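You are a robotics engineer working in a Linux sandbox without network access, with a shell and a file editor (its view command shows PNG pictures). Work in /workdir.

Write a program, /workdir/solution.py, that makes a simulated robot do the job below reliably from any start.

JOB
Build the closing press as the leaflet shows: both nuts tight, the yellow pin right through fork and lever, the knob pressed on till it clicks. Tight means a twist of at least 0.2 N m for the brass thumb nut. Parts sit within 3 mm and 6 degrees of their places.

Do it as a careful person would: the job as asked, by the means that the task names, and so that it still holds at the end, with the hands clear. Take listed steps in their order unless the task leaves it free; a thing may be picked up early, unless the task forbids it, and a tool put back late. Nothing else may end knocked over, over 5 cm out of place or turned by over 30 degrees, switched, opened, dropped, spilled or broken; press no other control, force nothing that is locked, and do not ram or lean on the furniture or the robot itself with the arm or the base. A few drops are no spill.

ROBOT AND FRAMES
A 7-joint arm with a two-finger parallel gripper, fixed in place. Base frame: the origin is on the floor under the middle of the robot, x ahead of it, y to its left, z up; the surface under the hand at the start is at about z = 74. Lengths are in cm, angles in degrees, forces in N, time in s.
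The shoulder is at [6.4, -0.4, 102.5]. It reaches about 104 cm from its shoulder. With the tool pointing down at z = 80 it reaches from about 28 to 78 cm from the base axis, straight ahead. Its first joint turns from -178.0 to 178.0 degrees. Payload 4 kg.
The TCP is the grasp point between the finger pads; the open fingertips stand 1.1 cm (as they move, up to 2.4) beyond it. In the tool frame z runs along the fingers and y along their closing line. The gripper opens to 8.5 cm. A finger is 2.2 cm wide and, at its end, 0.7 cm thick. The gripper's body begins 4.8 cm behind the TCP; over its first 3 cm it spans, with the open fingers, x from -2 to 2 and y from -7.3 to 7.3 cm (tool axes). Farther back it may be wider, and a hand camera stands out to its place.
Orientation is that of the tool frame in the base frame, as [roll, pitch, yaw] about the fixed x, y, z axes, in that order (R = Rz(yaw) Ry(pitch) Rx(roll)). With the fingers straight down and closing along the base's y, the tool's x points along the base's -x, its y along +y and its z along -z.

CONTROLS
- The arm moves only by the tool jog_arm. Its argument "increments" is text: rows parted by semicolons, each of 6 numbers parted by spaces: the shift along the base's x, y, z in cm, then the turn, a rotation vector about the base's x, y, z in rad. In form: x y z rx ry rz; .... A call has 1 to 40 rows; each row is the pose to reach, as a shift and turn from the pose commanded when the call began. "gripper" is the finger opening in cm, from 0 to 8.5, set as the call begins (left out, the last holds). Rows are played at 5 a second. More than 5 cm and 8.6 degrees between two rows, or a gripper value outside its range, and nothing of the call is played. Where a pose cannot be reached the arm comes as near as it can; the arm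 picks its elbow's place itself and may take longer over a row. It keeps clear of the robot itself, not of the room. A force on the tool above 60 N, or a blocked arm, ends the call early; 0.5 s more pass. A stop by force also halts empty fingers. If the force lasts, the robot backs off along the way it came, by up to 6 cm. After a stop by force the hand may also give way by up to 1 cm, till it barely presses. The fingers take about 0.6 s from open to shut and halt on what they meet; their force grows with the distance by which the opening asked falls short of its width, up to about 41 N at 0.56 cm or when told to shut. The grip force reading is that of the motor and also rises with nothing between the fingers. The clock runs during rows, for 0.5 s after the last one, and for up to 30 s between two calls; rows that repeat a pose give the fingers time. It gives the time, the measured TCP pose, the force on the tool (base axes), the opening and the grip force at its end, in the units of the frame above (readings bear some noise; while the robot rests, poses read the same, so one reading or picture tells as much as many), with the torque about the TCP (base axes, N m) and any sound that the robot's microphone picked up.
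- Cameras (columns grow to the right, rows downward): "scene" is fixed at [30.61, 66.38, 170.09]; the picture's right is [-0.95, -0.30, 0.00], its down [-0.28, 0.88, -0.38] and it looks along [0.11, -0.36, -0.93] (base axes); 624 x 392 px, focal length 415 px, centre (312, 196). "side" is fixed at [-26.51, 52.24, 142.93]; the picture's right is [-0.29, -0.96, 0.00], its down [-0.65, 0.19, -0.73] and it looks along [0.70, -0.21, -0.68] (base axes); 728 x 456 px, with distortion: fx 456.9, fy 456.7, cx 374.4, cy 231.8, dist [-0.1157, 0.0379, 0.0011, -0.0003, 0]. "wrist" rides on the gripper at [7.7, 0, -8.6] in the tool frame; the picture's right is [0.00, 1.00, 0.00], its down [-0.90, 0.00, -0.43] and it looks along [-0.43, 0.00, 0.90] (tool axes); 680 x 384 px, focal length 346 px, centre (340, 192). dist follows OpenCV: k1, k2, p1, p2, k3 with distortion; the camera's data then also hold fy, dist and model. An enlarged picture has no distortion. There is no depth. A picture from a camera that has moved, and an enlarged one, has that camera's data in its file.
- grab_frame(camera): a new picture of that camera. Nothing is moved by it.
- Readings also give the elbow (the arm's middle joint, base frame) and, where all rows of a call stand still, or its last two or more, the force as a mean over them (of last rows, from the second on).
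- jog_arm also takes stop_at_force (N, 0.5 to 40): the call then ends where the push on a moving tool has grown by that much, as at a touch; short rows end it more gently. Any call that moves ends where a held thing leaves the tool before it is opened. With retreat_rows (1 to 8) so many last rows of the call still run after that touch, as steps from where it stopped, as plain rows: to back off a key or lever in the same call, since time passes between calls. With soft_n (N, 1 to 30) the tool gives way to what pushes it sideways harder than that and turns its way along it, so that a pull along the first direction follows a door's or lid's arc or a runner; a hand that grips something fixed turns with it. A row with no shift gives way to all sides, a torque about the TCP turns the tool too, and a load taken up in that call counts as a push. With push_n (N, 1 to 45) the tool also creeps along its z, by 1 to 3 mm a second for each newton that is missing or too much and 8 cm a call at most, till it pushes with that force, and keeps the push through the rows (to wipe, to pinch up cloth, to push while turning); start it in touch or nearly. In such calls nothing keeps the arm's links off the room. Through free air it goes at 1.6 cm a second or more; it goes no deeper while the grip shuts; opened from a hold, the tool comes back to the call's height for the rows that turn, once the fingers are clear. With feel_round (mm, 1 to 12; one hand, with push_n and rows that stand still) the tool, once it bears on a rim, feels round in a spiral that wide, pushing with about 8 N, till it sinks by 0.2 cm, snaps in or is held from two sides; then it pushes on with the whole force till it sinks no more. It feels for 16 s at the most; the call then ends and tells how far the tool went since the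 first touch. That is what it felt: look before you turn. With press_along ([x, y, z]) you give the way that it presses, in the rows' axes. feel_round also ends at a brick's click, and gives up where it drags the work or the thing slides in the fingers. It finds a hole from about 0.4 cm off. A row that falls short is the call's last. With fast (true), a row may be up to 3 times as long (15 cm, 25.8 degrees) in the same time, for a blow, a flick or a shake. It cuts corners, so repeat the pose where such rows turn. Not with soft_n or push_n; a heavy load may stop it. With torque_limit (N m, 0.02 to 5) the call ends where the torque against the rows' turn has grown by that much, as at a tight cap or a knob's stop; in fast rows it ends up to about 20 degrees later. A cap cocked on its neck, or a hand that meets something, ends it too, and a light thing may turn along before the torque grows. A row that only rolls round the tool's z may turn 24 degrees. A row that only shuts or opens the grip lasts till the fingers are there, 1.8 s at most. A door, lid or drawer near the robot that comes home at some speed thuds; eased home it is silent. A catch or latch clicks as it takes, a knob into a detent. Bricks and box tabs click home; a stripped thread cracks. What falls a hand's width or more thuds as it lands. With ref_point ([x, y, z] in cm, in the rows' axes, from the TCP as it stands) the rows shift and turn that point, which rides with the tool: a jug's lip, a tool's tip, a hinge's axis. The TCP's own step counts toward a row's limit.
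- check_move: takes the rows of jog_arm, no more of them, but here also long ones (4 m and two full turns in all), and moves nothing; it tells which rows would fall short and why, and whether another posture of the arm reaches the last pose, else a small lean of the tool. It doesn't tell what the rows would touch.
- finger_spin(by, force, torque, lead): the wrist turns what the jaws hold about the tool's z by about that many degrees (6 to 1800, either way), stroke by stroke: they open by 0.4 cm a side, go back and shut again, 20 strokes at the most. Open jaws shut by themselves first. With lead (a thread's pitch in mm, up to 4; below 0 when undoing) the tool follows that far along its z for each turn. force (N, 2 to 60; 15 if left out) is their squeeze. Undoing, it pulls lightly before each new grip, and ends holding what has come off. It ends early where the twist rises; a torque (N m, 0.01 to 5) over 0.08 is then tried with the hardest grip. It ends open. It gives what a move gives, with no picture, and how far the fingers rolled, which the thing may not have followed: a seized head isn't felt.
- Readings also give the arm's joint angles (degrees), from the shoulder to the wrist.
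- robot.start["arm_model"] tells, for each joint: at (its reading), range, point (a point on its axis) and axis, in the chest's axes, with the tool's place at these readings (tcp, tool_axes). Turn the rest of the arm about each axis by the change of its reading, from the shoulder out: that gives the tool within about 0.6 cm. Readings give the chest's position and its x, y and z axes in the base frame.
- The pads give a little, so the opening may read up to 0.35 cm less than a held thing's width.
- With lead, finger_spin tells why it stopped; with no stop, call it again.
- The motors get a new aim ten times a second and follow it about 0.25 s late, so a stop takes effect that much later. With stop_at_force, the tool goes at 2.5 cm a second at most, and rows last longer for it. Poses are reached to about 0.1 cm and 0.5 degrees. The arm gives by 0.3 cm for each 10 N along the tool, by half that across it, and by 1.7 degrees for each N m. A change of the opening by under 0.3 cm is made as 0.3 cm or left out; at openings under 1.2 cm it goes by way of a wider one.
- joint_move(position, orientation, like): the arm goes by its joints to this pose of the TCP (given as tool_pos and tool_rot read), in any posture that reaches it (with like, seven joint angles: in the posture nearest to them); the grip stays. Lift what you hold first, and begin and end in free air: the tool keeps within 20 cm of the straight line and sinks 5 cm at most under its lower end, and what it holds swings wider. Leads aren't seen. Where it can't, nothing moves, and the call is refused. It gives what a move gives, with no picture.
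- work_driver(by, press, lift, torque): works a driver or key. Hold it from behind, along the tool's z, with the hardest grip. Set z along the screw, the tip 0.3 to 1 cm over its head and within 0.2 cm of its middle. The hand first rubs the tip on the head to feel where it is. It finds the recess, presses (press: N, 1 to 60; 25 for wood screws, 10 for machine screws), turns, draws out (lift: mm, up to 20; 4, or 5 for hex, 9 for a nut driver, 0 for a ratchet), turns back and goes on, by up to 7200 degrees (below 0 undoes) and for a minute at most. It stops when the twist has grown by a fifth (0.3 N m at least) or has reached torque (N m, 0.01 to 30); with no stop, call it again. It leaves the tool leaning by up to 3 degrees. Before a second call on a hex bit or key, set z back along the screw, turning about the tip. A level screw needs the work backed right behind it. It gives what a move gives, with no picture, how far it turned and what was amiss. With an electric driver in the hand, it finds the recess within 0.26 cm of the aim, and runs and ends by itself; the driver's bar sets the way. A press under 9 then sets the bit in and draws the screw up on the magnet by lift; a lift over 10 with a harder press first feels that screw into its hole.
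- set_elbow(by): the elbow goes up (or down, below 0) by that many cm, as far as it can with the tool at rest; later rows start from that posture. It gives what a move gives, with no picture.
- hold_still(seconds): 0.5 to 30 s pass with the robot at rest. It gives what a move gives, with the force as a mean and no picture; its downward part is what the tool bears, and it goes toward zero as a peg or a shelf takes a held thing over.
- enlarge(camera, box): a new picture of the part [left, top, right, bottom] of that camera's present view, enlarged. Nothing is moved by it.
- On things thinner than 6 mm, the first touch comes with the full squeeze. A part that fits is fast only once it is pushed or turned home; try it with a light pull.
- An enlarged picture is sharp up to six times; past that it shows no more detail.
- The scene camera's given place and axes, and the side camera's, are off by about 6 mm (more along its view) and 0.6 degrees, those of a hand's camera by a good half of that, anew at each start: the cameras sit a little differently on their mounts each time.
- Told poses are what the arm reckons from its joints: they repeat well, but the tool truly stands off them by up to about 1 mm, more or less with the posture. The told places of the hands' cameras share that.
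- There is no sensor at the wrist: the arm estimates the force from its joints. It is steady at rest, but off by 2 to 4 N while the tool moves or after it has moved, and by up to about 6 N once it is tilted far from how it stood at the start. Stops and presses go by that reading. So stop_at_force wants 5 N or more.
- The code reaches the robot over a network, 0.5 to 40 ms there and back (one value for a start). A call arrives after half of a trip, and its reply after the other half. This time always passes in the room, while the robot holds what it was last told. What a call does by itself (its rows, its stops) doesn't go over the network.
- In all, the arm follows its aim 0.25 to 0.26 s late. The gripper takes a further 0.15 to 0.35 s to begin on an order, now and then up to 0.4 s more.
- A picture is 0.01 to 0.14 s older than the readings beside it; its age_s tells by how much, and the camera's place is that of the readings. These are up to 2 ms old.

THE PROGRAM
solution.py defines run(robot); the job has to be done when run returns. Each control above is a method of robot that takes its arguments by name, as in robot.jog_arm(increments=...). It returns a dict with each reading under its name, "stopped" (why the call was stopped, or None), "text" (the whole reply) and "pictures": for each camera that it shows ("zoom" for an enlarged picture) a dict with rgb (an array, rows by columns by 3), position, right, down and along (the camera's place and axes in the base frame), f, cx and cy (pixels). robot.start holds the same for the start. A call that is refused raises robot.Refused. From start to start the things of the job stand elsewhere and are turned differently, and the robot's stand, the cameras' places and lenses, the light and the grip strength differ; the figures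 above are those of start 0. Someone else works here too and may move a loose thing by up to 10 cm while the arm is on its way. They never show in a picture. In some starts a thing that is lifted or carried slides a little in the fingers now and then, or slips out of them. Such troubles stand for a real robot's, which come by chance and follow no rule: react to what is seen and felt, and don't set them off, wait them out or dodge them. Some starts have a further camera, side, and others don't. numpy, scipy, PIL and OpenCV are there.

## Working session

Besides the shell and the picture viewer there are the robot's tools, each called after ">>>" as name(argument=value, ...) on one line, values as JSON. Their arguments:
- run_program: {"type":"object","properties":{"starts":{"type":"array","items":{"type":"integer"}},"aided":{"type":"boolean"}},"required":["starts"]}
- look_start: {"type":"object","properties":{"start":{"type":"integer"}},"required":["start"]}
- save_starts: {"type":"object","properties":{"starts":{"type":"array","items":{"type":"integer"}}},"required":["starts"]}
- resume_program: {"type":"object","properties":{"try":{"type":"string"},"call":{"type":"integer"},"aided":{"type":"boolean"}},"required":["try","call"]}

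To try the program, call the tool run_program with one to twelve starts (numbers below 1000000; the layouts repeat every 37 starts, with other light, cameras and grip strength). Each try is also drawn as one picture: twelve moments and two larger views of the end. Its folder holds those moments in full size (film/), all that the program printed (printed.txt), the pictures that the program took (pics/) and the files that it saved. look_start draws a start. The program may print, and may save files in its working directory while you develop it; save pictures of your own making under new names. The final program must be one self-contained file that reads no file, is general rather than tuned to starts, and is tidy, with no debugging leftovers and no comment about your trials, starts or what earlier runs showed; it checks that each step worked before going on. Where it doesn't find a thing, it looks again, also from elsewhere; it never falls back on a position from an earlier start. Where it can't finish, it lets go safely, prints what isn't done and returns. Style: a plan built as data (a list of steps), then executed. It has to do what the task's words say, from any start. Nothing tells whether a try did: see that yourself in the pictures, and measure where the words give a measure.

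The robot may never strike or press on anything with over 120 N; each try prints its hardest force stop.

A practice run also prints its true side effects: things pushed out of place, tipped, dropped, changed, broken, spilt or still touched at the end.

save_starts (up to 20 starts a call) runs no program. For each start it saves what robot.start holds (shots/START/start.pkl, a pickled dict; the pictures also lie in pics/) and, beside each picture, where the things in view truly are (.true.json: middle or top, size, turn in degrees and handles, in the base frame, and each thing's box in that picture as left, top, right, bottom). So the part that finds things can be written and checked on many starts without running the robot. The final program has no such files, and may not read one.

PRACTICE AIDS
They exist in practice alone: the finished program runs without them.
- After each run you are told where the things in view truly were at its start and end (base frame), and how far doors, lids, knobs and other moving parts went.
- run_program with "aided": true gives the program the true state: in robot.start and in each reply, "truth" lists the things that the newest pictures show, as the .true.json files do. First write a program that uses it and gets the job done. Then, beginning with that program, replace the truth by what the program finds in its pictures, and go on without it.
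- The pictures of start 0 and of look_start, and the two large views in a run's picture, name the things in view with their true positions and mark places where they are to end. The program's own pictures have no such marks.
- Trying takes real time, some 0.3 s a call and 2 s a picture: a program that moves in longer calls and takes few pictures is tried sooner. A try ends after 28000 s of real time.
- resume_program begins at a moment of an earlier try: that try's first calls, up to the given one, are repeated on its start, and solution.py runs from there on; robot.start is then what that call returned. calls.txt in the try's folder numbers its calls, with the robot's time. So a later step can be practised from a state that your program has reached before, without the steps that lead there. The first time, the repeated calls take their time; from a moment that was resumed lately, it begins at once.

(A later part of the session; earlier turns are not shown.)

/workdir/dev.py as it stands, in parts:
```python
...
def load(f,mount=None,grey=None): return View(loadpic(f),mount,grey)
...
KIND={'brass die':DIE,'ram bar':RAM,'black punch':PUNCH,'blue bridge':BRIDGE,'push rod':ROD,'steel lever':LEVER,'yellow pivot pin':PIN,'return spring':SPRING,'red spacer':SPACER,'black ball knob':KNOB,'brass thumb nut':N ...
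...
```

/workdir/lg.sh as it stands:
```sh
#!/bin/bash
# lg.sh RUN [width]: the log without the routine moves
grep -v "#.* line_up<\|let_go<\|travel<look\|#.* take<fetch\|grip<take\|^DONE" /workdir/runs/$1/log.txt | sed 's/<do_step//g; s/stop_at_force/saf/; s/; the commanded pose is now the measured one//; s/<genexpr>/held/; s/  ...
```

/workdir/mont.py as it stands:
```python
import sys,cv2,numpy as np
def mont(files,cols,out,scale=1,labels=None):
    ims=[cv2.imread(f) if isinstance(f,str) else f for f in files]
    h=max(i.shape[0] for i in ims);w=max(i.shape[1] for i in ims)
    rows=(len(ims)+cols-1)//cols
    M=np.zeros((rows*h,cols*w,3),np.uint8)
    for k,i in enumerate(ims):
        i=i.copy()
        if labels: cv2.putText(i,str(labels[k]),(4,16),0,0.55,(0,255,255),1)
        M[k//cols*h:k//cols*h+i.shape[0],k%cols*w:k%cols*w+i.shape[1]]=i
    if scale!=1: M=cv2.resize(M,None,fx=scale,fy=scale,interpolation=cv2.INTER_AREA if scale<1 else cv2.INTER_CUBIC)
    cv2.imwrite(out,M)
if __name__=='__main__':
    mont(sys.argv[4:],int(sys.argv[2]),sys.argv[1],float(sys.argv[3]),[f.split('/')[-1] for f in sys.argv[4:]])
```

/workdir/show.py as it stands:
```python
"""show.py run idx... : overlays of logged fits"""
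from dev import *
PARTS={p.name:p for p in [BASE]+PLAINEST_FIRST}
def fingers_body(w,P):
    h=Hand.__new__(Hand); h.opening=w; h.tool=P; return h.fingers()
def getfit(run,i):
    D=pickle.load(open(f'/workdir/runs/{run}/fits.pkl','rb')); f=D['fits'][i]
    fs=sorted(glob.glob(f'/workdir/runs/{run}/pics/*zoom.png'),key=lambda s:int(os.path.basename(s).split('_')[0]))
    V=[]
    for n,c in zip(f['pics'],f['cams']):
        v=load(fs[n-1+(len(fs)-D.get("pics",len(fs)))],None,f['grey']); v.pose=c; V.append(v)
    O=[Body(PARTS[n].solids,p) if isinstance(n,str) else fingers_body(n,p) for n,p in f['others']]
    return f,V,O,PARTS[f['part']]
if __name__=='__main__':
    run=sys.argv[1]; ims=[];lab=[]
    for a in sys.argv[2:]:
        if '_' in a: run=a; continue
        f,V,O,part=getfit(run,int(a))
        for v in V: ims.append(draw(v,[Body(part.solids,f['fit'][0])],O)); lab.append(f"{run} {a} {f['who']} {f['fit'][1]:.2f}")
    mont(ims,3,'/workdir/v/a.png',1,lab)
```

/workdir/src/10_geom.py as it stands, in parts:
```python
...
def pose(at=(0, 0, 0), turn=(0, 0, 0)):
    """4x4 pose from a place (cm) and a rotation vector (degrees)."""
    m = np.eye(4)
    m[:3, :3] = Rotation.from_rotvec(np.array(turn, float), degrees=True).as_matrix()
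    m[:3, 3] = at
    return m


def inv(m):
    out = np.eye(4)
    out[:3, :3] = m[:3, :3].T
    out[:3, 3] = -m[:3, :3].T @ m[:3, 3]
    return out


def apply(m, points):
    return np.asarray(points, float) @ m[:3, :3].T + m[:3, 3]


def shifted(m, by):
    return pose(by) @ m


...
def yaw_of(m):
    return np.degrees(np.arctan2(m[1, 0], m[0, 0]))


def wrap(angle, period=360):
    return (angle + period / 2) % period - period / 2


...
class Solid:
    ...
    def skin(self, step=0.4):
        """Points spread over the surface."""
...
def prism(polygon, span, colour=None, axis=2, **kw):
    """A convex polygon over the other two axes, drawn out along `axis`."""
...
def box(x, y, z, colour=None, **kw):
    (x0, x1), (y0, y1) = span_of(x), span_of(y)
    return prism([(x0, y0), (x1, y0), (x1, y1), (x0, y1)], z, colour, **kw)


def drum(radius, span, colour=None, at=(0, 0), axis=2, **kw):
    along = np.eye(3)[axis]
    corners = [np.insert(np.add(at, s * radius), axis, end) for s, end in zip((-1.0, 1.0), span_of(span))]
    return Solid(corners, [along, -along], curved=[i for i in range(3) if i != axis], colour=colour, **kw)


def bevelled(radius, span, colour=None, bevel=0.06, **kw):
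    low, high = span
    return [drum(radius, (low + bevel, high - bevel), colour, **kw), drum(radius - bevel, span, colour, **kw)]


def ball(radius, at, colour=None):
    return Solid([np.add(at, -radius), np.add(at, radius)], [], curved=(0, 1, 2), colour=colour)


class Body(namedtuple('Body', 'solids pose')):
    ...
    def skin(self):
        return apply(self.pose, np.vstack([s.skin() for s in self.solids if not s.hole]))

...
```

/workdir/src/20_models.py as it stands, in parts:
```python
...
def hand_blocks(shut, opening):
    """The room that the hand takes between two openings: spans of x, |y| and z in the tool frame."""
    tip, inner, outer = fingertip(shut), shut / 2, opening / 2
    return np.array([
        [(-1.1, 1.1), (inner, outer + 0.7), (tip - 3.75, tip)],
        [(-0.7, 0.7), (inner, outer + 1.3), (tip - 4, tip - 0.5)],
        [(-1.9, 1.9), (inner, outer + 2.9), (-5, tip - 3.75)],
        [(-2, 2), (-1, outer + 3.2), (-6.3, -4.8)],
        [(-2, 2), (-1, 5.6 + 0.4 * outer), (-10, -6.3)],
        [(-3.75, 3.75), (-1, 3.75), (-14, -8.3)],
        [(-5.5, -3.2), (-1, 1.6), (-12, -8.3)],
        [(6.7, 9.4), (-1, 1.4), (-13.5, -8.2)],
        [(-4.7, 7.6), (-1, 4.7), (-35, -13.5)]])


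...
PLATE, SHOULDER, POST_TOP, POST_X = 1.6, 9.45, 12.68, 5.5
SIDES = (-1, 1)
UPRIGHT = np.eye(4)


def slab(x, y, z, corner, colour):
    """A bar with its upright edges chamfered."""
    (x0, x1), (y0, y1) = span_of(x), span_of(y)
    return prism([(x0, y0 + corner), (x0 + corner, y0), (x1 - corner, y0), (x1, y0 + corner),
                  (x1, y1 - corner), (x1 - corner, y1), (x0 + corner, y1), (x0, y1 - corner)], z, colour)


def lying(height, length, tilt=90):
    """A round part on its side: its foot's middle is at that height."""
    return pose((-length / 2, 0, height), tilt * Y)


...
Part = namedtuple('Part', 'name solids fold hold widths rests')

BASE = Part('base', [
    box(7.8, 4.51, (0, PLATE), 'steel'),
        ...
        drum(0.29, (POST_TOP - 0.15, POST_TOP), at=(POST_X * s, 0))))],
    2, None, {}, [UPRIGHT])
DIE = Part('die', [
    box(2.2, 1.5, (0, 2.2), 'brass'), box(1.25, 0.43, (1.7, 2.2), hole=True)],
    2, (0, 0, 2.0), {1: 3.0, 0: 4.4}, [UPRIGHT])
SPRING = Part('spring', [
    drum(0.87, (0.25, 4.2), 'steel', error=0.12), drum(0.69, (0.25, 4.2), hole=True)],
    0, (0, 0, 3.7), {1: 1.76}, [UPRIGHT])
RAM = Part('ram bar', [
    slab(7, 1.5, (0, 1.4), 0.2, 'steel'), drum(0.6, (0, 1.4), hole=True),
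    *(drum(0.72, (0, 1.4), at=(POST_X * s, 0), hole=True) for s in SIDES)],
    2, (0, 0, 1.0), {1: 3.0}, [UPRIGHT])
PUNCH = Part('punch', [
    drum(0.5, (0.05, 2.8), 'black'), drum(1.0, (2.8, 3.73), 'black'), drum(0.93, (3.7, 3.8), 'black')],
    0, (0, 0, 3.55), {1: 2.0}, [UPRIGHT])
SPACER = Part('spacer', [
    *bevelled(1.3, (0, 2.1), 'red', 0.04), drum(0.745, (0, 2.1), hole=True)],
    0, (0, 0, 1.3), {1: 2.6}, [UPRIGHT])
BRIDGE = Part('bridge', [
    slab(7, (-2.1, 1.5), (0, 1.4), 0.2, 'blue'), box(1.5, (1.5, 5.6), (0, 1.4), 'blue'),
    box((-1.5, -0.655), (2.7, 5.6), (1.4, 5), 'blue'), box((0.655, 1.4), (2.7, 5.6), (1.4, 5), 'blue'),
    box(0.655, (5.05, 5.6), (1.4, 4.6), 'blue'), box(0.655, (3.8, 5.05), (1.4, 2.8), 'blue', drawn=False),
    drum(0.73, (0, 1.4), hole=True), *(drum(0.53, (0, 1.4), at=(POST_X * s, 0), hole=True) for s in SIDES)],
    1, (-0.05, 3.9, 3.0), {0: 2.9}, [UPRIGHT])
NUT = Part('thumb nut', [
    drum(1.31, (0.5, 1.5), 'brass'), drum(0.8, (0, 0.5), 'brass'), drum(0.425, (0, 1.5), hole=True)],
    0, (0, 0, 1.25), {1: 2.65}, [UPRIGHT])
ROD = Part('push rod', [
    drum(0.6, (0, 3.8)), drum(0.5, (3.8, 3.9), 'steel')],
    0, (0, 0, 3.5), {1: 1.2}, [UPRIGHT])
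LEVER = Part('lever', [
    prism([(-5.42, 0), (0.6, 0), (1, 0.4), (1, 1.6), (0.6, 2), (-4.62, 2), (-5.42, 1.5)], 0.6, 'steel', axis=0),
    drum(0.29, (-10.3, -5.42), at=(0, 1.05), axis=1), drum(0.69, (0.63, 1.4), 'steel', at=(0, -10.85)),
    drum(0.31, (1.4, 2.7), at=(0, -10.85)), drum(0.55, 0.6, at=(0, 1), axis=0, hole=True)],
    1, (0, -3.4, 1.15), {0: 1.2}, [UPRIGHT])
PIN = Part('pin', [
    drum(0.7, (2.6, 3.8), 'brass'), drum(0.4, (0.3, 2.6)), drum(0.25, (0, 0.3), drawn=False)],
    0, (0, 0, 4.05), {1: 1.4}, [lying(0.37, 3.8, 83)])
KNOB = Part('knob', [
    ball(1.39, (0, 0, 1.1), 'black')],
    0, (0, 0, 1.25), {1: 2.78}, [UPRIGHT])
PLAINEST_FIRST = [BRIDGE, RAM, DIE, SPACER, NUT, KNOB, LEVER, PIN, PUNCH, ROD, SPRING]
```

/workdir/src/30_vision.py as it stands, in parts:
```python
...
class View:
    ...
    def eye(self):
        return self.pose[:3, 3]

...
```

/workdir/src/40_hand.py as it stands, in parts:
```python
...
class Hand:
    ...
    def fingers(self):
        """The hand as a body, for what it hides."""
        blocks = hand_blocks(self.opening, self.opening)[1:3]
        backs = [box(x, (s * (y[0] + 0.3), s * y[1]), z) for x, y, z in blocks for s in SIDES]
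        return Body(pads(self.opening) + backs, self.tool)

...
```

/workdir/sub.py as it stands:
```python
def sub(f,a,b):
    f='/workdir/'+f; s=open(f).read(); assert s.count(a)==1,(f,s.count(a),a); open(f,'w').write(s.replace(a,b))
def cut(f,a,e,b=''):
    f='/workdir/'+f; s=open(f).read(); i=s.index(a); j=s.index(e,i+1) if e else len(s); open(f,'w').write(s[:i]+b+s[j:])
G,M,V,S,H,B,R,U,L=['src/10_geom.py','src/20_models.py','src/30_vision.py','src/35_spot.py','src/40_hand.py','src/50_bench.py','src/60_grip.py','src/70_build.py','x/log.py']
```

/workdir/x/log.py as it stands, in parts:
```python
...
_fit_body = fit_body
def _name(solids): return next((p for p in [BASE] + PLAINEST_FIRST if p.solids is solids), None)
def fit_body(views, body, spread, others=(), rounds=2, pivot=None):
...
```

```bash
cd /workdir && ./lg.sh 026_start7 230 | grep -v "fit.* held\|fit.* inspect b" | head -120
```

```text
STEP 8 left thumb nut call 264
 fit0 examine thumb nut score 0.95 n257 d[ 0. -0.05 -0.1 ] r[0. 0. 0.] truth-fit [ 0.08 -0. -0.05] tilt 0 yaw 163.0
 grip cost 19 pick [-5. -0. 0.] place [-25. -0. 0.] r 68.033 10818 cpu 0.104
 fit1 take thumb nut score 0.88 n343 d[-0.02 -0.04 0. ] r[0. 0. 0.] truth-fit [ 0.1 0.04 -0.05] tilt 0 yaw 163.0
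 fit6 sight_host base score 0.91 n216 d[ 0.02 0.06 -0.01] r[0. 0. 0.] 
 #284 t490 advance<work_in<screw_on {'saf': 7} p[42.36, 50.97, 88.53] F[0.8, -1.2, 0.6] w2.61 q3=13 q7=-18 
left 0.674
 #285 t549 finger_spin screw_on {'by': 720, 'lead': 1.25, 'torque': 0.3} p[42.39, 51.0, 88.27] F[-0.6, 0.4, -0.3] w3.93 q3=-0 q7=-25 {'fingers rolled': 720.0, 'strokes': 6}
 #286 t550 unwind<screw_on p[42.36, 50.97, 88.3] F[-0.4, 0.3, -0.2] w3.93 q3=-0 q7=-25 
 #287 t609 finger_spin screw_on {'by': 720, 'lead': 1.25, 'torque': 0.3} p[42.38, 51.0, 88.09] F[0.5, -0.4, -1.1] w3.93 q3=-3 q7=-27 {'fingers rolled': 720.0, 'strokes': 6}
 #288 t610 unwind<screw_on p[42.36, 51.02, 88.08] F[0.0, -0.5, -1.3] w3.93 q3=-4 q7=-26 
 #289 t670 finger_spin screw_on {'by': 720, 'lead': 1.25, 'torque': 0.3} p[42.37, 50.98, 87.82] F[0.6, -0.4, -1.2] w3.93 q3=-5 q7=-26 {'fingers rolled': 720.0, 'strokes': 6}
 #290 t671 unwind<screw_on p[42.37, 50.97, 87.92] F[0.6, -0.3, -1.1] w3.93 q3=-5 q7=-27 
 #291 t673 grip<last_twist<screw_on {'gripper': 0.0} p[42.37, 50.99, 87.94] F[0.7, -0.2, -1.1] w2.55 q3=-5 q7=-27 
 #292 t678 last_twist<screw_on {'torque_limit': 0.4} p[42.37, 51.0, 87.92] F[1.2, -1.0, 0.3] w2.67 q3=5 q7=-67 
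twist -0.04 0.37 44.769
 #293 t680 grip<last_twist<screw_on {'gripper': 3.64} p[42.37, 51.0, 87.92] F[1.0, -1.0, 0.4] w3.69 q3=5 q7=-67 
 #294 t681 last_twist<screw_on p[42.39, 51.0, 87.89] F[0.4, 0.2, -0.4] w3.69 q3=-5 q7=-27 
 fit9 inspect thumb nut score 0.86 n199 d[ 0.03 0.01 -0.05] r[ 0. -0.7 -0. ] truth-fit [ 0.01 -0.08 -0.1 ] tilt 0 yaw 103.0
STEP 9 right thumb nut call 301
 fit10 examine thumb nut score 0.90 n269 d[-0.01 0.03 -0.08] r[0. 0. 0.] truth-fit [ 0.06 0.01 -0.07] tilt 0 yaw -37.0
 grip cost 26 pick [83. -0. -0.] place [16. -0. -0.] r 52.513 10296 cpu 0.27
 fit11 take thumb nut score 0.82 n342 d[-0.01 -0.05 0. ] r[0. 0. 0.] truth-fit [ 0.07 0.05 -0.07] tilt 0 yaw -37.0
 fit16 sight_host base score 0.91 n215 d[ 0.03 0.06 -0.01] r[0. 0. 0.] 
 #320 t718 advance<work_in<screw_on {'saf': 7} p[50.22, 43.28, 88.68] F[-0.7, -1.8, 0.4] w2.64 q3=-5 q7=13 
left 0.701
 #321 t767 finger_spin screw_on {'by': 720, 'lead': 1.25, 'torque': 0.3} p[50.17, 43.21, 88.35] F[-0.7, -0.5, -0.2] w3.99 q3=30 q7=-151 {'fingers rolled': 720.0, 'strokes': 5}
 #322 t772 unwind<screw_on p[50.25, 43.34, 88.39] F[-0.3, -0.9, -1.4] w3.99 q3=-6 q7=-8 
 #323 t774 unwind<screw_on p[50.25, 43.32, 88.47] F[0.5, -1.9, -0.2] w3.99 q3=-10 q7=11 
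 #324 t823 finger_spin screw_on {'by': 720, 'lead': 1.25, 'torque': 0.3} p[50.15, 43.19, 88.21] F[-0.1, -1.3, -0.3] w3.93 q3=28 q7=-151 {'fingers rolled': 720.0, 'strokes': 5}
 #325 t828 unwind<screw_on p[50.25, 43.35, 88.15] F[-0.7, -1.4, -0.1] w3.93 q3=-9 q7=-4 
 #326 t829 unwind<screw_on p[50.23, 43.32, 88.17] F[-0.8, -1.4, -0.2] w3.93 q3=-12 q7=9 
 #327 t879 finger_spin screw_on {'by': 720, 'lead': 1.25, 'torque': 0.3} p[50.18, 43.2, 87.88] F[0.2, -0.3, -0.1] w3.93 q3=28 q7=-152 {'fingers rolled': 720.0, 'strokes': 5}
 #328 t884 unwind<screw_on p[50.26, 43.35, 88.03] F[-0.2, -0.1, 0.1] w3.93 q3=-8 q7=-9 
 #329 t885 unwind<screw_on p[50.25, 43.38, 87.99] F[0.3, -0.6, -1.2] w3.93 q3=-12 q7=10 
 #330 t887 grip<last_twist<screw_on {'gripper': 0.0} p[50.24, 43.39, 87.99] F[0.2, -0.5, -0.8] w2.55 q3=-12 q7=10 
 #331 t890 last_twist<screw_on {'torque_limit': 0.4} p[50.31, 43.25, 88.01] F[0.6, -2.9, -0.3] w2.55 q3=-2 q7=-30 
twist -0.01 -0.1 44.887
 #332 t892 grip<last_twist<screw_on {'gripper': 3.64} p[50.26, 43.33, 88.02] F[-0.5, -0.5, 0.4] w3.6 q3=-2 q7=-31 
 #333 t894 last_twist<screw_on p[50.31, 43.31, 88.0] F[-0.3, -2.3, 0.1] w3.6 q3=-12 q7=10 
 #334 t931 finger_spin screw_on {'by': 720, 'lead': 1.25, 'torque': 0.3} p[50.27, 43.12, 87.96] F[-0.4, -0.2, -0.3] w4.05 q3=6 q7=-66 the twist at the wrist rose to the torque asked for {'fingers rolled': 176.0, 'strokes': 6}
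 #335 t934 unwind<screw_on p[50.28, 43.38, 87.98] F[-0.4, 0.1, 0.8] w4.05 q3=-12 q7=9 
 #336 t936 grip<last_twist<screw_on {'gripper': 0.0} p[50.25, 43.39, 87.97] F[-1.2, -0.1, 0.1] w2.67 q3=-12 q7=9 
 #337 t940 last_twist<screw_on {'torque_limit': 0.4} p[50.29, 43.25, 87.96] F[2.2, -2.9, -0.6] w2.55 q3=-2 q7=-30 
twist -0.13 0.28 44.786
 #338 t942 grip<last_twist<screw_on {'gripper': 3.64} p[50.23, 43.34, 87.95] F[-0.3, -0.2, -0.2] w3.6 q3=-2 q7=-31 
 #339 t944 last_twist<screw_on p[50.28, 43.38, 87.97] F[0.1, -0.9, -0.5] w3.6 q3=-12 q7=10 
 fit19 inspect thumb nut score 0.85 n197 d[ 0. -0. -0.04] r[-0. 1. 0.] truth-fit [ 0.07 0.02 -0.12] tilt 0 yaw 86.0
STEP 10 push rod into the bridge call 346
 fit20 examine push rod score 0.80 n216 d[ 0.06 0.02 -0.04] r[0. 0. 0.] truth-fit [ 0.1 -0.03 -0.11] tilt 0 yaw 8.0
 grip cost 37 pick [51. -0. -0.] place [-5. -0. 0.] r 70.174 12882 cpu 0.557
 fit21 take push rod score 0.87 n347 d[ 0.02 -0. 0. ] r[0. 0. 0.] truth-fit [ 0.08 -0.03 -0.11] tilt 0 yaw 8.0
 fit26 sight_host bridge score 0.92 n304 d[-0.01 0.05 0.01] r[ 0. 0. -0.3] truth-fit [ 0.02 -0.06 -0.11] tilt 0 yaw -45.0
 #365 t986 advance<work_in<slide_in {'saf': 7} p[46.26, 47.09, 87.64] F[-1.0, -1.0, 2.5] w1.2 q3=14 q7=2 
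left -0.062
 fit29 inspect push rod score 0.86 n122 d[0.03 0.01 0.02] r[-0.1 -0.4 -0. ] truth-fit [ 0.02 0.01 -0.17] tilt 0 yaw -38.0
STEP 11 lever into the fork call 372
 fit30 examine lever score 0.86 n802 d[ 0.28 0.15 -0.01] r[ 0. 0. -3.] truth-fit [ 0.02 -0.02 -0.04] tilt 0 yaw -132.0
 grip cost 23 pick [-112. 0. 0.] place [-4. -0. 0.] r 50.774 10486 cpu 0.015
 fit31 take lever score 0.92 n400 d[ 0.04 -0.03 0. ] r[0. 0. 0.1] truth-fit [-0.02 0.01 -0.04] tilt 0 yaw -132.0
 fit36 sight_host bridge score 0.94 n266 d[-0.04 0.04 -0.02] r[ 0. 0. -0.4] truth-fit [ 0.05 -0.05 -0.08] tilt 0 yaw -45.0
 #391 t1026 advance<work_in<slide_in {'saf': 7} p[46.69, 47.58, 89.18] F[-0.6, -1.3, 1.3] w1.2 q3=13 q7=2 
left -0.027
 fit39 inspect lever score 0.91 n512 d[-0.01 0.09 -0.01] r[ 0. -0.5 -0.3] truth-fit [-0.05 -0.08 -0.15] tilt 0 yaw -45.0
STEP 12 pin through fork and lever call 398
 fit40 examine pin score 0.80 n218 d[ 0.05 0.16 -0.04] r[ 0. -0. 1.5] truth-fit [ 0.06 -0.16 -0.06] tilt 13 yaw 174.0
 no grip
TROUBLE no grip
 #406 t1048 grip<recover {'gripper': 8.5} p[64.28, 32.33, 98.01] F[-0.6, -1.0, 0.6] w8.52 q3=26 q7=-86 
 fit41 examine pin score 0.78 n219 d[ 0.03 -0.01 -0.05] r[-0. -0. -0.2] truth-fit [ 0.04 -0.15 -0.01] tilt 13 yaw 174.0
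 no grip
TROUBLE no grip
 #413 t1056 grip<recover {'gripper': 8.5} p[63.86, 33.18, 97.92] F[0.2, -0.8, -0.2] w8.52 q3=-7 q7=92 
 fit42 examine pin score 0.79 n218 d[-0.02 0. -0.04] r[ 0. -0. 0.2] truth-fit [ 0.05 -0.15 0.03] tilt 13 yaw 174.0
 no grip
TROUBLE no grip
 #420 t1065 grip<recover {'gripper': 8.5} p[64.34, 32.47, 97.95] F[-0.4, -0.9, 1.8] w8.52 q3=26 q7=-86 
 fit43 examine pin score 0.79 n218 d[-0.01 0.01 0.01] r[0. 0. 0.1] truth-fit [ 0.06 -0.16 0.02] tilt 13 yaw 174.0
 no grip
TROUBLE no grip
 #427 t1073 grip<recover {'gripper': 8.5} p[63.93, 33.19, 97.87] F[0.1, -0.6, 0.6] w8.52 q3=-7 q7=93 
TROUBLE gave up
```

```bash
cd /workdir && python3 - <<'P'
from dev import *
L=pickle.load(open('layouts.pkl','rb'))
for s,(bp,T) in list(L.items())[:37]:
    for t in T:
        if 'pin' in t['name'] and 'yellow' in t['name']: print(s,t.get('tilt'),t['centre'][2],t.get('size'),end=' | ')
P
echo; cat t_ng.py; python3 show.py 026_start7 40
```

```text
0 7 74.6 [3.8, 1.4, 1.4] | 1 13 74.6 [3.8, 1.4, 1.4] | 2 13 74.6 [3.8, 1.4, 1.4] | 3 13 74.6 [3.8, 1.4, 1.4] | 4 7 74.6 [3.8, 1.4, 1.4] | 6 13 74.6 [3.8, 1.4, 1.4] | 8 7 74.6 [3.8, 1.4, 1.4] | 9 13 74.6 [3.8, 1.4, 1.4] | 10 7 74.6 [3.8, 1.4, 1.4] | 11 13 74.6 [3.8, 1.4, 1.4] | 12 13 74.6 [3.8, 1.4, 1.4] | 13 7 74.6 [3.8, 1.4, 1.4] | 14 13 74.6 [3.8, 1.4, 1.4] | 15 7 74.6 [3.8, 1.4, 1.4] | 16 13 74.6 [3.8, 1.4, 1.4] | 17 28 75.5 [3.8, 1.4, 1.4] | 18 33 74.9 [3.8, 1.4, 1.4] | 19 7 74.6 [3.8, 1.4, 1.4] | 20 7 74.6 [3.8, 1.4, 1.4] | 21 7 74.6 [3.8, 1.4, 1.4] | 22 13 74.6 [3.8, 1.4, 1.4] | 24 13 74.6 [3.8, 1.4, 1.4] | 26 13 74.6 [3.8, 1.4, 1.4] | 27 13 74.6 [3.8, 1.4, 1.4] | 28 7 74.6 [3.8, 1.4, 1.4] | 29 13 74.6 [3.8, 1.4, 1.4] | 30 7 74.6 [3.8, 1.4, 1.4] | 31 13 74.6 [3.8, 1.4, 1.4] | 32 13 74.6 [3.8, 1.4, 1.4] | 34 13 74.6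 [3.8, 1.4, 1.4] | 35 13 74.6 [3.8, 1.4, 1.4] | 36 13 74.6 [3.8, 1.4, 1.4] | 
from show import *
run=sys.argv[1]; i=int(sys.argv[2])
name,P,around=pickle.load(open(f'runs/{run}/nogrip.pkl','rb'))
f,V,O,part=getfit(run,i)
ims=[]
for v in V:
    im=v.rgb[:,:,::-1].copy()
    ims.append(im.copy())
for v in V:
    im=v.rgb[:,:,::-1].copy()
    for p,z in zip(v.project(around),around[:,2]):
        if v.shows(p): cv2.circle(im,tuple(np.rint(p).astype(int).tolist()),0,(0,int(min(255,(z-74)*25)),255),-1)
    ims.append(im)
mont(ims,3,'v/a.png',1)
```

View /workdir/v/a.png

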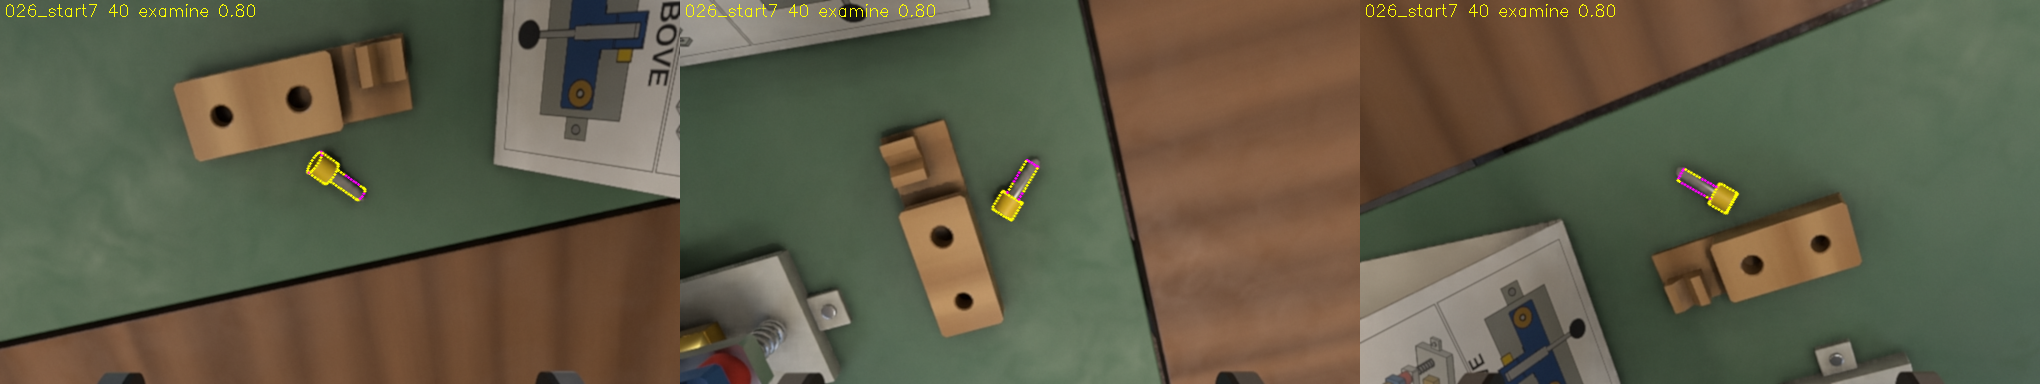

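```bash
cd /workdir && python3 - <<'P'
from dev import *
L=pickle.load(open('layouts.pkl','rb'))
import collections
C=collections.defaultdict(collections.Counter)
for s,(bp,T) in L.items():
    for t in T:
        if t['name'] in KIND: C[t['name']][(t.get('tilt'),t['centre'][2])]+=1
for k,v in C.items(): print(k,dict(v))
for s,(bp,T) in L.items():
    for t in T:
        if 'yellow' in t['name']:
            r=[u for u in T if 'rack' in u['name']]
            print(s,t.get('tilt'),apply(inv(bp),t['centre']).round(1),round(wrap(t['yaw']-yaw_of(bp))), r and apply(inv(bp),r[0]['centre']).round(1), round(np.linalg.norm(np.array(t['centre'][:2])-[6,0])))
P
ls shots/17 shots/17/pics
```

```text
brass die {(0, 75.1): 32}
ram bar {(0, 74.7): 32}
black punch {(0, 75.9): 32}
blue bridge {(0, 76.5): 32}
push rod {(0, 75.9): 32}
steel lever {(0, 75.4): 32}
yellow pivot pin {(7, 74.6): 11, (13, 74.6): 19, (28, 75.5): 1, (33, 74.9): 1}
return spring {(0, 76.2): 64}
red spacer {(0, 75.0): 64}
black ball knob {(0, 75.3): 32}
brass thumb nut {(0, 74.7): 63, (4, 74.8): 1}
0 7 [12.2 -3.2  0.6] 74 [18.8  3.3  1.1] 49
1 13 [12.3 11.6  0.6] 9 [18.5  3.7  1.1] 73
2 13 [19.9 -7.6  0.6] -150 [17.3  2.9  1.1] 40
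3 13 [11.1 10.4  0.6] 101 [18.9  2.5  1.1] 56
4 7 [19.1 13.8  0.6] 51 [18.   3.8  1.1] 65
6 13 [14.8  6.9  0.6] 122 [21.3  4.4  1.1] 70
8 7 [5.5 8.9 0.6] 28 [18.7  2.4  1.1] 72
9 13 [22.4 12.5  0.6] 105 [17.2  3.6  1.1] 71
10 7 [11.5  4.1  0.6] 31 [] 61
11 13 [10.7 -0.   0.6] -85 [17.4  3.5  1.1] 46
12 13 [ 8.6 11.3  0.6] 131 [] 68
13 7 [5.4 8.5 0.6] -52 [18.7  1.9  1.1] 55
14 13 [13.  -0.8  0.6] -96 [18.3  1.2  1.1] 63
15 7 [ 3.6 11.7  0.6] 27 [] 63
16 13 [8.4 5.7 0.6] -153 [18.3  1.9  1.1] 67
17 28 [ 7.4 -1.   1.5] 19 [] 49
18 33 [16.   8.   0.9] 53 [15.9  1.4  1.1] 62
19 7 [26.2 -0.6  0.6] 142 [] 55
20 7 [ 6.8 13.3  0.6] -9 [] 75
21 7 [25.   8.1  0.6] 50 [18.5  2.   1.1] 61
22 13 [23.2 12.5  0.6] 72 [18.8  3.4  1.1] 77
24 13 [-5.3 12.1  0.6] 141 [17.4  4.   1.1] 58
26 13 [25.1 17.   0.6] -88 [] 81
27 13 [12.7  9.   0.6] -90 [18.8  3.3  1.1] 54
28 7 [11.8 -5.   0.6] 131 [] 57
29 13 [11.   9.8  0.6] 49 [18.2  3.8  1.1] 66
30 7 [20.5 -9.   0.6] 154 [] 48
31 13 [10.5 13.5  0.6] -29 [] 76
32 13 [ 3.4 13.7  0.6] -17 [16.5  3.1  1.1] 65
34 13 [11.   6.   0.6] -91 [18.3  2.4  1.1] 53
35 13 [1.8 9.6 0.6] -81 [18.4  2.5  1.1] 62
36 13 [5.7 8.3 0.6] 101 [18.5  2.9  1.1] 66
shots/17:
pics
start.pkl

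shots/17/pics:
000_scene.json
000_scene.png
000_scene.true.json
000_side.json
000_side.png
000_side.true.json
000_wrist.json
000_wrist.png
000_wrist.true.json
```

```bash
cd /workdir && python3 - <<'P'
from dev import *
ims=[];lab=[]
for s in range(37):
    T={}
    for f in glob.glob(f'shots/{s}/pics/*.true.json'):
        j=json.load(open(f)); j=j if isinstance(j,list) else j.get('things',j)
        for t in j:
            if t['name'] in KIND and (t.get('tilt') not in (0,7,13) or (s in(5,7,23,25,33) and 'yellow' in t['name'])):
                b=t.get('box') 
                print(s,f[-16:],t)
                if t.get('tilt') not in (0,7,13):
                    im=cv2.imread(f.replace('.true.json','.png')); cx,cy=(b[0]+b[2])/2,(b[1]+b[3])/2
                    c=cv2.getRectSubPix(im,(70,70),(cx,cy)); ims.append(cv2.resize(c,None,fx=5,fy=5,interpolation=cv2.INTER_CUBIC)); lab.append(f'{s} {f[-16:-10]}')
mont(ims,5,'v/a.png',1,lab)
P
```

```text
5 _wrist.true.json {'name': 'yellow pivot pin', 'centre': [46.8, -59.9, 74.6], 'size': [3.8, 1.4, 1.4], 'yaw': -174.0, 'tilt': 13, 'foot_top_z': [73.5, 75.6]}
5 0_side.true.json {'name': 'yellow pivot pin', 'centre': [46.8, -59.9, 74.6], 'size': [3.8, 1.4, 1.4], 'yaw': -174.0, 'tilt': 13, 'foot_top_z': [73.5, 75.6], 'box': [339, 193, 352, 200]}
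5 _scene.true.json {'name': 'yellow pivot pin', 'centre': [46.8, -59.9, 74.6], 'size': [3.8, 1.4, 1.4], 'yaw': -174.0, 'tilt': 13, 'foot_top_z': [73.5, 75.6], 'box': [412, 189, 420, 204]}
7 _wrist.true.json {'name': 'yellow pivot pin', 'centre': [65.7, 33.7, 74.6], 'size': [3.8, 1.4, 1.4], 'yaw': 174.0, 'tilt': 13, 'foot_top_z': [73.5, 75.6], 'box': [546, 207, 564, 230]}
7 0_side.true.json {'name': 'yellow pivot pin', 'centre': [65.7, 33.7, 74.6], 'size': [3.8, 1.4, 1.4], 'yaw': 174.0, 'tilt': 13, 'foot_top_z': [73.5, 75.6], 'box': [348, 179, 355, 190]}
7 _scene.true.json {'name': 'yellow pivot pin', 'centre': [65.7, 33.7, 74.6], 'size': [3.8, 1.4, 1.4], 'yaw': 174.0, 'tilt': 13, 'foot_top_z': [73.5, 75.6], 'box': [401, 110, 415, 125]}
17 _wrist.true.json {'name': 'yellow pivot pin', 'centre': [40.2, 35.5, 75.5], 'size': [3.8, 1.4, 1.4], 'yaw': -27.0, 'tilt': 28, 'foot_top_z': [74.0, 77.0], 'box': [286, 247, 301, 263]}
17 0_side.true.json {'name': 'yellow pivot pin', 'centre': [40.2, 35.5, 75.5], 'size': [3.8, 1.4, 1.4], 'yaw': -27.0, 'tilt': 28, 'foot_top_z': [74.0, 77.0], 'box': [388, 298, 398, 321]}
17 _scene.true.json {'name': 'yellow pivot pin', 'centre': [40.2, 35.5, 75.5], 'size': [3.8, 1.4, 1.4], 'yaw': -27.0, 'tilt': 28, 'foot_top_z': [74.0, 77.0], 'box': [337, 199, 351, 207]}
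18 _wrist.true.json {'name': 'yellow pivot pin', 'centre': [51.9, 41.9, 74.9], 'size': [3.8, 1.4, 1.4], 'yaw': 9.0, 'tilt': 33, 'foot_top_z': [73.7, 76.0], 'box': [334, 296, 344, 315]}
18 0_side.true.json {'name': 'yellow pivot pin', 'centre': [51.9, 41.9, 74.9], 'size': [3.8, 1.4, 1.4], 'yaw': 9.0, 'tilt': 33, 'foot_top_z': [73.7, 76.0], 'box': [518, 344, 541, 357]}
18 _scene.true.json {'name': 'yellow pivot pin', 'centre': [51.9, 41.9, 74.9], 'size': [3.8, 1.4, 1.4], 'yaw': 9.0, 'tilt': 33, 'foot_top_z': [73.7, 76.0], 'box': [213, 126, 231, 135]}
23 _wrist.true.json {'name': 'yellow pivot pin', 'centre': [53.4, 37.1, 74.6], 'size': [3.8, 1.4, 1.4], 'yaw': -77.0, 'tilt': 9, 'foot_top_z': [73.6, 75.6], 'box': [598, 169, 631, 183]}
23 0_side.true.json {'name': 'yellow pivot pin', 'centre': [53.4, 37.1, 74.6], 'size': [3.8, 1.4, 1.4], 'yaw': -77.0, 'tilt': 9, 'foot_top_z': [73.6, 75.6], 'box': [326, 239, 340, 249]}
23 _scene.true.json {'name': 'yellow pivot pin', 'centre': [53.4, 37.1, 74.6], 'size': [3.8, 1.4, 1.4], 'yaw': -77.0, 'tilt': 9, 'foot_top_z': [73.6, 75.6], 'box': [268, 155, 283, 164]}
24 _wrist.true.json {'name': 'brass thumb nut', 'centre': [47.1, -24.0, 74.8], 'size': [2.7, 2.6, 1.5], 'yaw': -83.0, 'tilt': 4, 'foot_top_z': [73.9, 75.7], 'box': [417, 234, 440, 255]}
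24 0_side.true.json {'name': 'brass thumb nut', 'centre': [47.1, -24.0, 74.8], 'size': [2.7, 2.6, 1.5], 'yaw': -83.0, 'tilt': 4, 'foot_top_z': [73.9, 75.7], 'box': [332, 244, 345, 257]}
24 _scene.true.json {'name': 'brass thumb nut', 'centre': [47.1, -24.0, 74.8], 'size': [2.7, 2.6, 1.5], 'yaw': -83.0, 'tilt': 4, 'foot_top_z': [73.9, 75.7], 'box': [288, 175, 298, 185]}
25 _wrist.true.json {'name': 'yellow pivot pin', 'centre': [63.9, 35.3, 74.6], 'size': [3.8, 1.4, 1.4], 'yaw': 137.0, 'tilt': 7, 'foot_top_z': [73.7, 75.5], 'box': [491, 248, 501, 257]}
25 0_side.true.json {'name': 'yellow pivot pin', 'centre': [63.9, 35.3, 74.6], 'size': [3.8, 1.4, 1.4], 'yaw': 137.0, 'tilt': 7, 'foot_top_z': [73.7, 75.5], 'box': [336, 200, 346, 208]}
25 _scene.true.json {'name': 'yellow pivot pin', 'centre': [63.9, 35.3, 74.6], 'size': [3.8, 1.4, 1.4], 'yaw': 137.0, 'tilt': 7, 'foot_top_z': [73.7, 75.5], 'box': [272, 112, 284, 123]}
33 _wrist.true.json {'name': 'yellow pivot pin', 'centre': [60.5, -28.8, 74.6], 'size': [3.8, 1.4, 1.4], 'yaw': 47.0, 'tilt': 13, 'foot_top_z': [73.5, 75.6], 'box': [79, 195, 108, 217]}
33 0_side.true.json {'name': 'yellow pivot pin', 'centre': [60.5, -28.8, 74.6], 'size': [3.8, 1.4, 1.4], 'yaw': 47.0, 'tilt': 13, 'foot_top_z': [73.5, 75.6], 'box': [559, 302, 568, 322]}
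33 _scene.true.json {'name': 'yellow pivot pin', 'centre': [60.5, -28.8, 74.6], 'size': [3.8, 1.4, 1.4], 'yaw': 47.0, 'tilt': 13, 'foot_top_z': [73.5, 75.6], 'box': [319, 330, 335, 336]}
```

View /workdir/v/a.png

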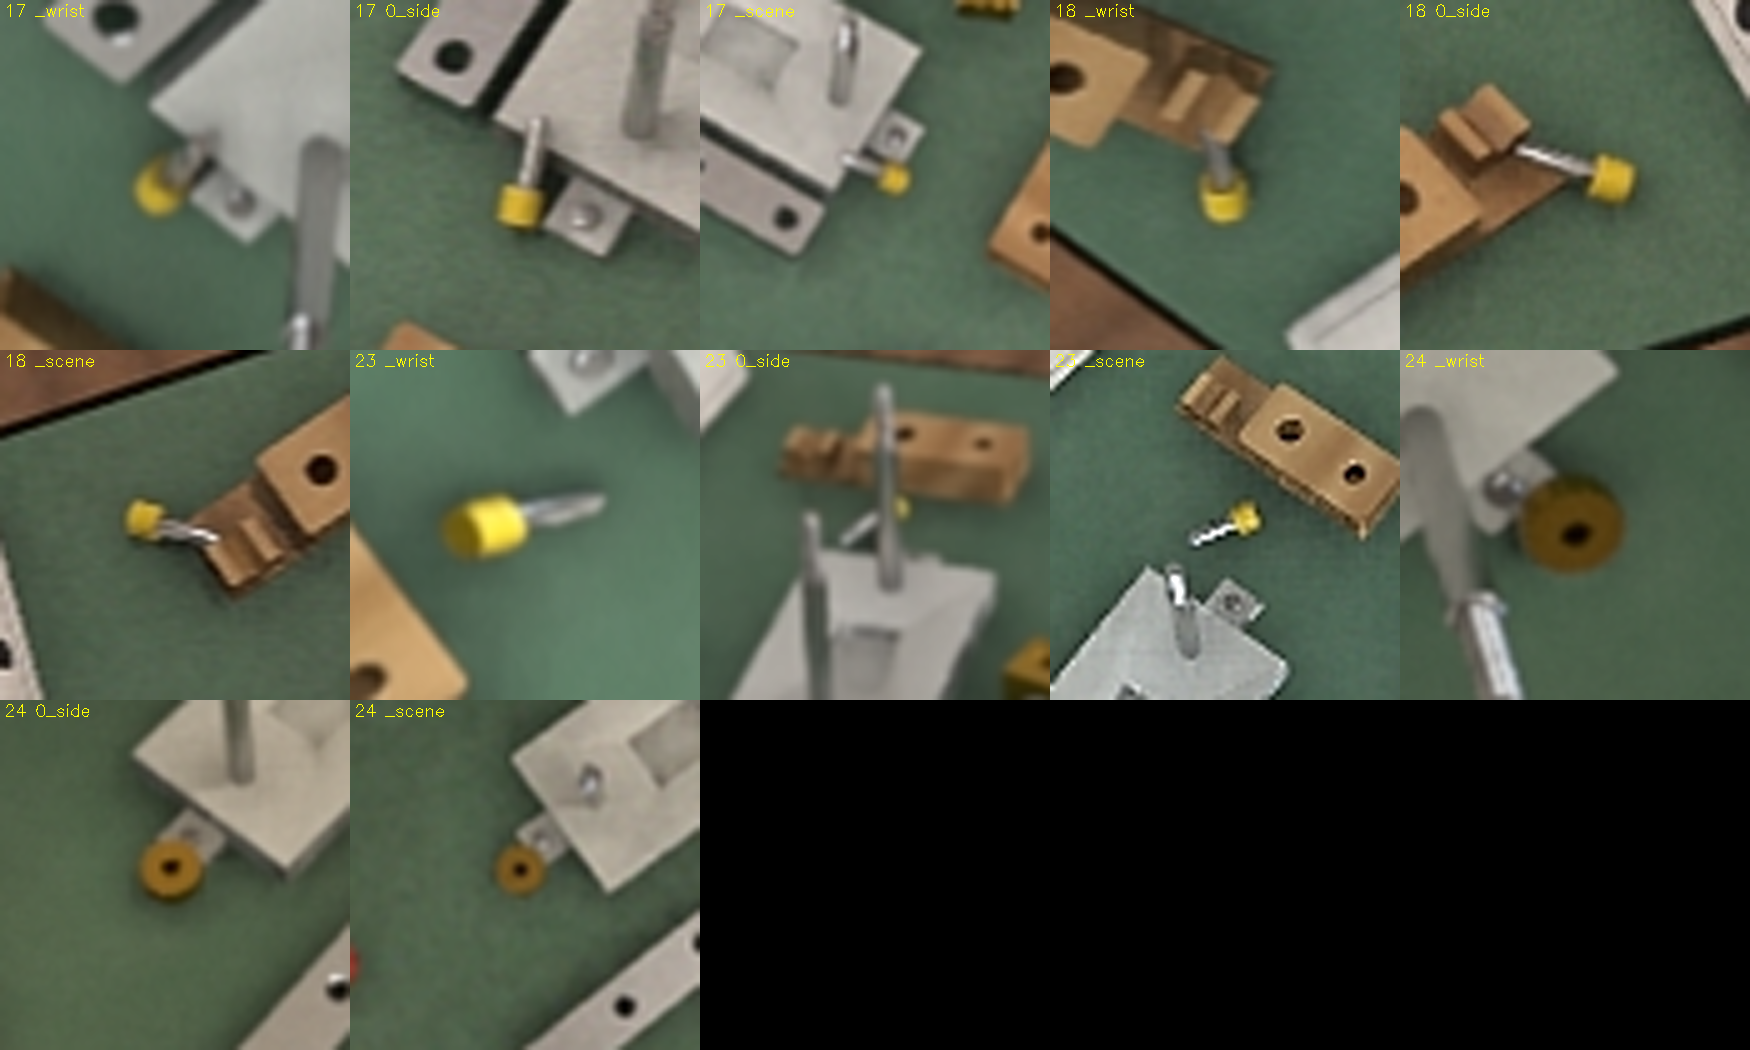

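```bash
cd /workdir && grep -h "left the tool" runs/*/log.txt | cut -c1-330
cp -r src /tmp/src_ctx3
python3 - <<'P'
from sub import *
cut(M,"        [(-1.1, 1.1), (inner, outer + 0.7), (tip - 3.75, tip)],","        [(-0.7, 0.7)","""        [(-0.8, 0.8), (inner, outer + 0.7), (tip - 3.75, tip)],
        [(-1.1, 1.1), (inner, outer + 0.7), (tip - 3.75, tip - 0.3)],
""")
sub(H,"hand_blocks(self.opening, self.opening)[1:3]","hand_blocks(self.opening, self.opening)[2:4]")
sub(M,"UPRIGHT = np.eye(4)\n","")
cut(M,"def lying(height","BASE = Part(",'''class Part:
    """A part of the kit, drawn upright with its foot at z = 0.

    fold: how often the shape repeats in a turn about its z (0: it is round); flip: its height, if either end may be up.
    holds: where it can be gripped, the best first: the point between the pads, the closing axis and the width there.
    turns: the ways in which it can lie on the table, the usual one first.
    """

    def __init__(self, name, solids, fold, holds=(), turns=(0 * Z,), flip=None):
        self.name, self.solids, self.fold, self.holds, self.flip = name, solids, fold, holds, flip
        self.skin = np.vstack([solid.skin() for solid in solids if not solid.hole])
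        self.middle = (self.skin.min(0) + self.skin.max(0)) / 2
        self.rests = [self.resting(pose(turn=turn)) for turn in turns]

    def resting(self, turn):
        return shifted(turn, -apply(turn, self.middle) * (X + Y) - apply(turn, self.skin)[:, 2].min() * Z)


''')
cut(M,"    2, None, {}, [UPRIGHT])","PLAINEST_FIRST",'''    2)
DIE = Part('die', [
    box(2.2, 1.5, (0, 2.2), 'brass'), box(1.25, 0.43, (1.7, 2.2), hole=True)],
    2, [((0, 0, 2), Y, 3), ((0, 0, 2), X, 4.4), ((0, 0, 1.1), Y, 3), ((0, 0, 1.1), X, 4.4)],
    [0 * Z, 90 * X, 90 * Y, 180 * X])
SPRING = Part('spring', [
    drum(0.87, (0.25, 4.2), 'steel', error=0.12), drum(0.69, (0.25, 4.2), hole=True),
    drum(0.8, (0, 4.45), drawn=False)],
    0, [((0, 0, 3.7), Y, 1.76), ((0, 0, 2.5), Y, 1.76)], [0 * Z, 90 * Y], flip=4.45)
RAM = Part('ram bar', [
    slab(7, 1.5, (0, 1.4), 0.2, 'steel'), drum(0.6, (0, 1.4), hole=True),
    *(drum(0.72, (0, 1.4), at=(POST_X * s, 0), hole=True) for s in SIDES)],
    2, [((x, 0, 1), Y, 3) for x in (0, -2, 2)], [0 * Z, 90 * X], flip=1.4)
PUNCH = Part('punch', [
    drum(0.5, (0.05, 2.8), 'black'), drum(1.0, (2.8, 3.73), 'black'), drum(0.93, (3.7, 3.8), 'black'),
    drum(0.45, (0, 0.05), drawn=False)],
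    0, [((0, 0, 3.55), Y, 2), ((0, 0, 2.8), Y, 2), ((0, 0, 1.3), Y, 1)], [0 * Z, 80 * Y, 180 * Y])
SPACER = Part('spacer', [
    *bevelled(1.3, (0, 2.1), 'red', 0.04), drum(0.745, (0, 2.1), hole=True)],
    0, [((0, 0, 1.3), Y, 2.6), ((0, 0, 2), Y, 2.6), ((0, 0, 1.05), Z, 2.1)], [0 * Z, 90 * Y], flip=2.1)
BRIDGE = Part('bridge', [
    slab(7, (-2.1, 1.5), (0, 1.4), 0.2, 'blue'), box(1.5, (1.5, 5.6), (0, 1.4), 'blue'),
    box((-1.5, -0.655), (2.7, 5.6), (1.4, 5), 'blue'), box((0.655, 1.4), (2.7, 5.6), (1.4, 5), 'blue'),
    box(0.655, (5.05, 5.6), (1.4, 4.6), 'blue'), box(0.655, (3.8, 5.05), (1.4, 2.8), 'blue', drawn=False),
    drum(0.73, (0, 1.4), hole=True), *(drum(0.53, (0, 1.4), at=(POST_X * s, 0), hole=True) for s in SIDES)],
    1, [((-0.05, 3.9, 3), X, 2.9), *(((3 * s, -0.3, 1), Y, 3.6) for s in SIDES)], [0 * Z, -90 * X, 143 * X])
NUT = Part('thumb nut', [
    drum(1.31, (0.5, 1.5), 'brass'), drum(0.8, (0, 0.5), 'brass'), drum(0.425, (0, 1.5), hole=True)],
    0, [((0, 0, 1.25), Y, 2.65), ((0, 0, 1.7), Y, 2.65), ((0, 0, 0.75), Z, 1.5)], [0 * Z, 90 * Y, 180 * Y])
ROD = Part('push rod', [
    drum(0.6, (0, 3.8)), drum(0.5, (3.8, 3.9), 'steel')],
    0, [((0, 0, 3.5), Y, 1.2), ((0, 0, 2), Y, 1.2), ((0, 0, 1.95), Z, 3.9)], [0 * Z, 90 * Y], flip=3.9)
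LEVER = Part('lever', [
    prism([(-5.42, 0), (0.6, 0), (1, 0.4), (1, 1.6), (0.6, 2), (-4.62, 2), (-5.42, 1.5)], 0.6, 'steel', axis=0),
    drum(0.29, (-10.3, -5.42), at=(0, 1.05), axis=1), drum(0.69, (0.63, 1.4), 'steel', at=(0, -10.85)),
    drum(0.31, (1.4, 2.7), at=(0, -10.85)), drum(0.55, 0.6, at=(0, 1), axis=0, hole=True)],
    1, [((0, y, 1.15), X, 1.2) for y in (-3.4, -4.6, -1.8)], [0 * Z, 90 * Y, -90 * Y])
PIN = Part('pin', [
    drum(0.7, (2.6, 3.8), 'brass'), drum(0.4, (0.3, 2.6)), drum(0.25, (0, 0.3), drawn=False)],
    0, [*(((0, 0, z), Y, 1.4) for z in (4.05, 3.2, 2.3)), ((0, 0, 1.3), Y, 0.8), ((0, 0, 1.9), Z, 3.8)],
    [83 * Y, 115 * Y, 180 * Y])
KNOB = Part('knob', [
    ball(1.39, (0, 0, 1.1), 'black')],
    0, [((0, 0, 1.25), Y, 2.78)])
''')
P
grep -n "UPRIGHT\|\.widths\|\.hold\b\|middle_of" src/*.py x/log.py dev.py | cut -c1-150
```

```text
  #55 t98  travel<line_up<slide_in<do_step  p[57.92, 19.87, 97.13] F[1.4, 0.4, 0.3] w0.0 q3=2 q7=116 stopped in row 8: the held thing left the tool; the commanded pose is now the measured one {'heard': 'thud', 'stopped in row 8': 'the held thing left the tool; the commanded pose is now the measured one'}
TROUBLE the arm did not get through (stopped in row 8: the held thing left the tool; the commanded pose is now the measured one)
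  #236 t421  travel<line_up<slide_in<do_step  p[38.95, 1.83, 92.47] F[0.6, 0.3, 0.4] w0.0 q3=23 q7=40 stopped in row 4: the held thing left the tool; the commanded pose is now the measured one {'stopped in row 4': 'the held thing left the tool; the commanded pose is now the measured one'}
TROUBLE the arm did not get through (stopped in row 4: the held thing left the tool; the commanded pose is now the measured one)
src/50_bench.py:17:def middle_of(thing):
src/50_bench.py:52:            for guess, score in Plan([wide], centre, (24, 40), 0.25).spot(BASE, UPRIGHT, 2):
src/50_bench.py:82:            middle = middle_of(Thing(part, at))
src/50_bench.py:103:        part, middle = thing.part, middle_of(thing)
src/50_bench.py:112:            fit = fit_body(views, body_of(guess), (0.3, 0.3, 0.1, 0, 0, turn), others, pivot=pose(middle_of(guess)))
src/50_bench.py:130:        local = grid + apply(inv(self.frame), middle_of(thing)) * (X + Y)
src/60_grip.py:36:        closings = [(s * at[:3, axis], width) for axis, width in part.widths.items() for s in SIDES
src/60_grip.py:39:        closings = [(pose(turn=yaw * Z)[:3, 1], part.widths[1]) for yaw in range(0, 360, 15)]
src/60_grip.py:41:        closings = [(s * np.cross(Z, at[:3, 2]), part.widths[1]) for s in SIDES]
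src/60_grip.py:46:            tool[:3] = np.column_stack([np.cross(y, -Z), y, -Z, apply(at, part.hold)])
src/60_grip.py:59:    near = around[np.linalg.norm(around - middle_of(thing), axis=1) < 22]
src/70_build.py:68:        fit = fit_body([view], body_of(thing), (0.15, 0.15, 0, 0, 0, turn), others, pivot=pose(middle_of(thing)))
src/70_build.py:192:        views = [bench.look(middle_of(thing), side * 70, 26, 30 * s * X - 28 * Y, gripper=WIDE_OPEN) for s in SIDES]
src/70_build.py:198:        fit = fit_body(views, body_of(thing), (0.15, 0.15, 0.4, 2, 2, 2), others, pivot=pose(middle_of(thing)))
```

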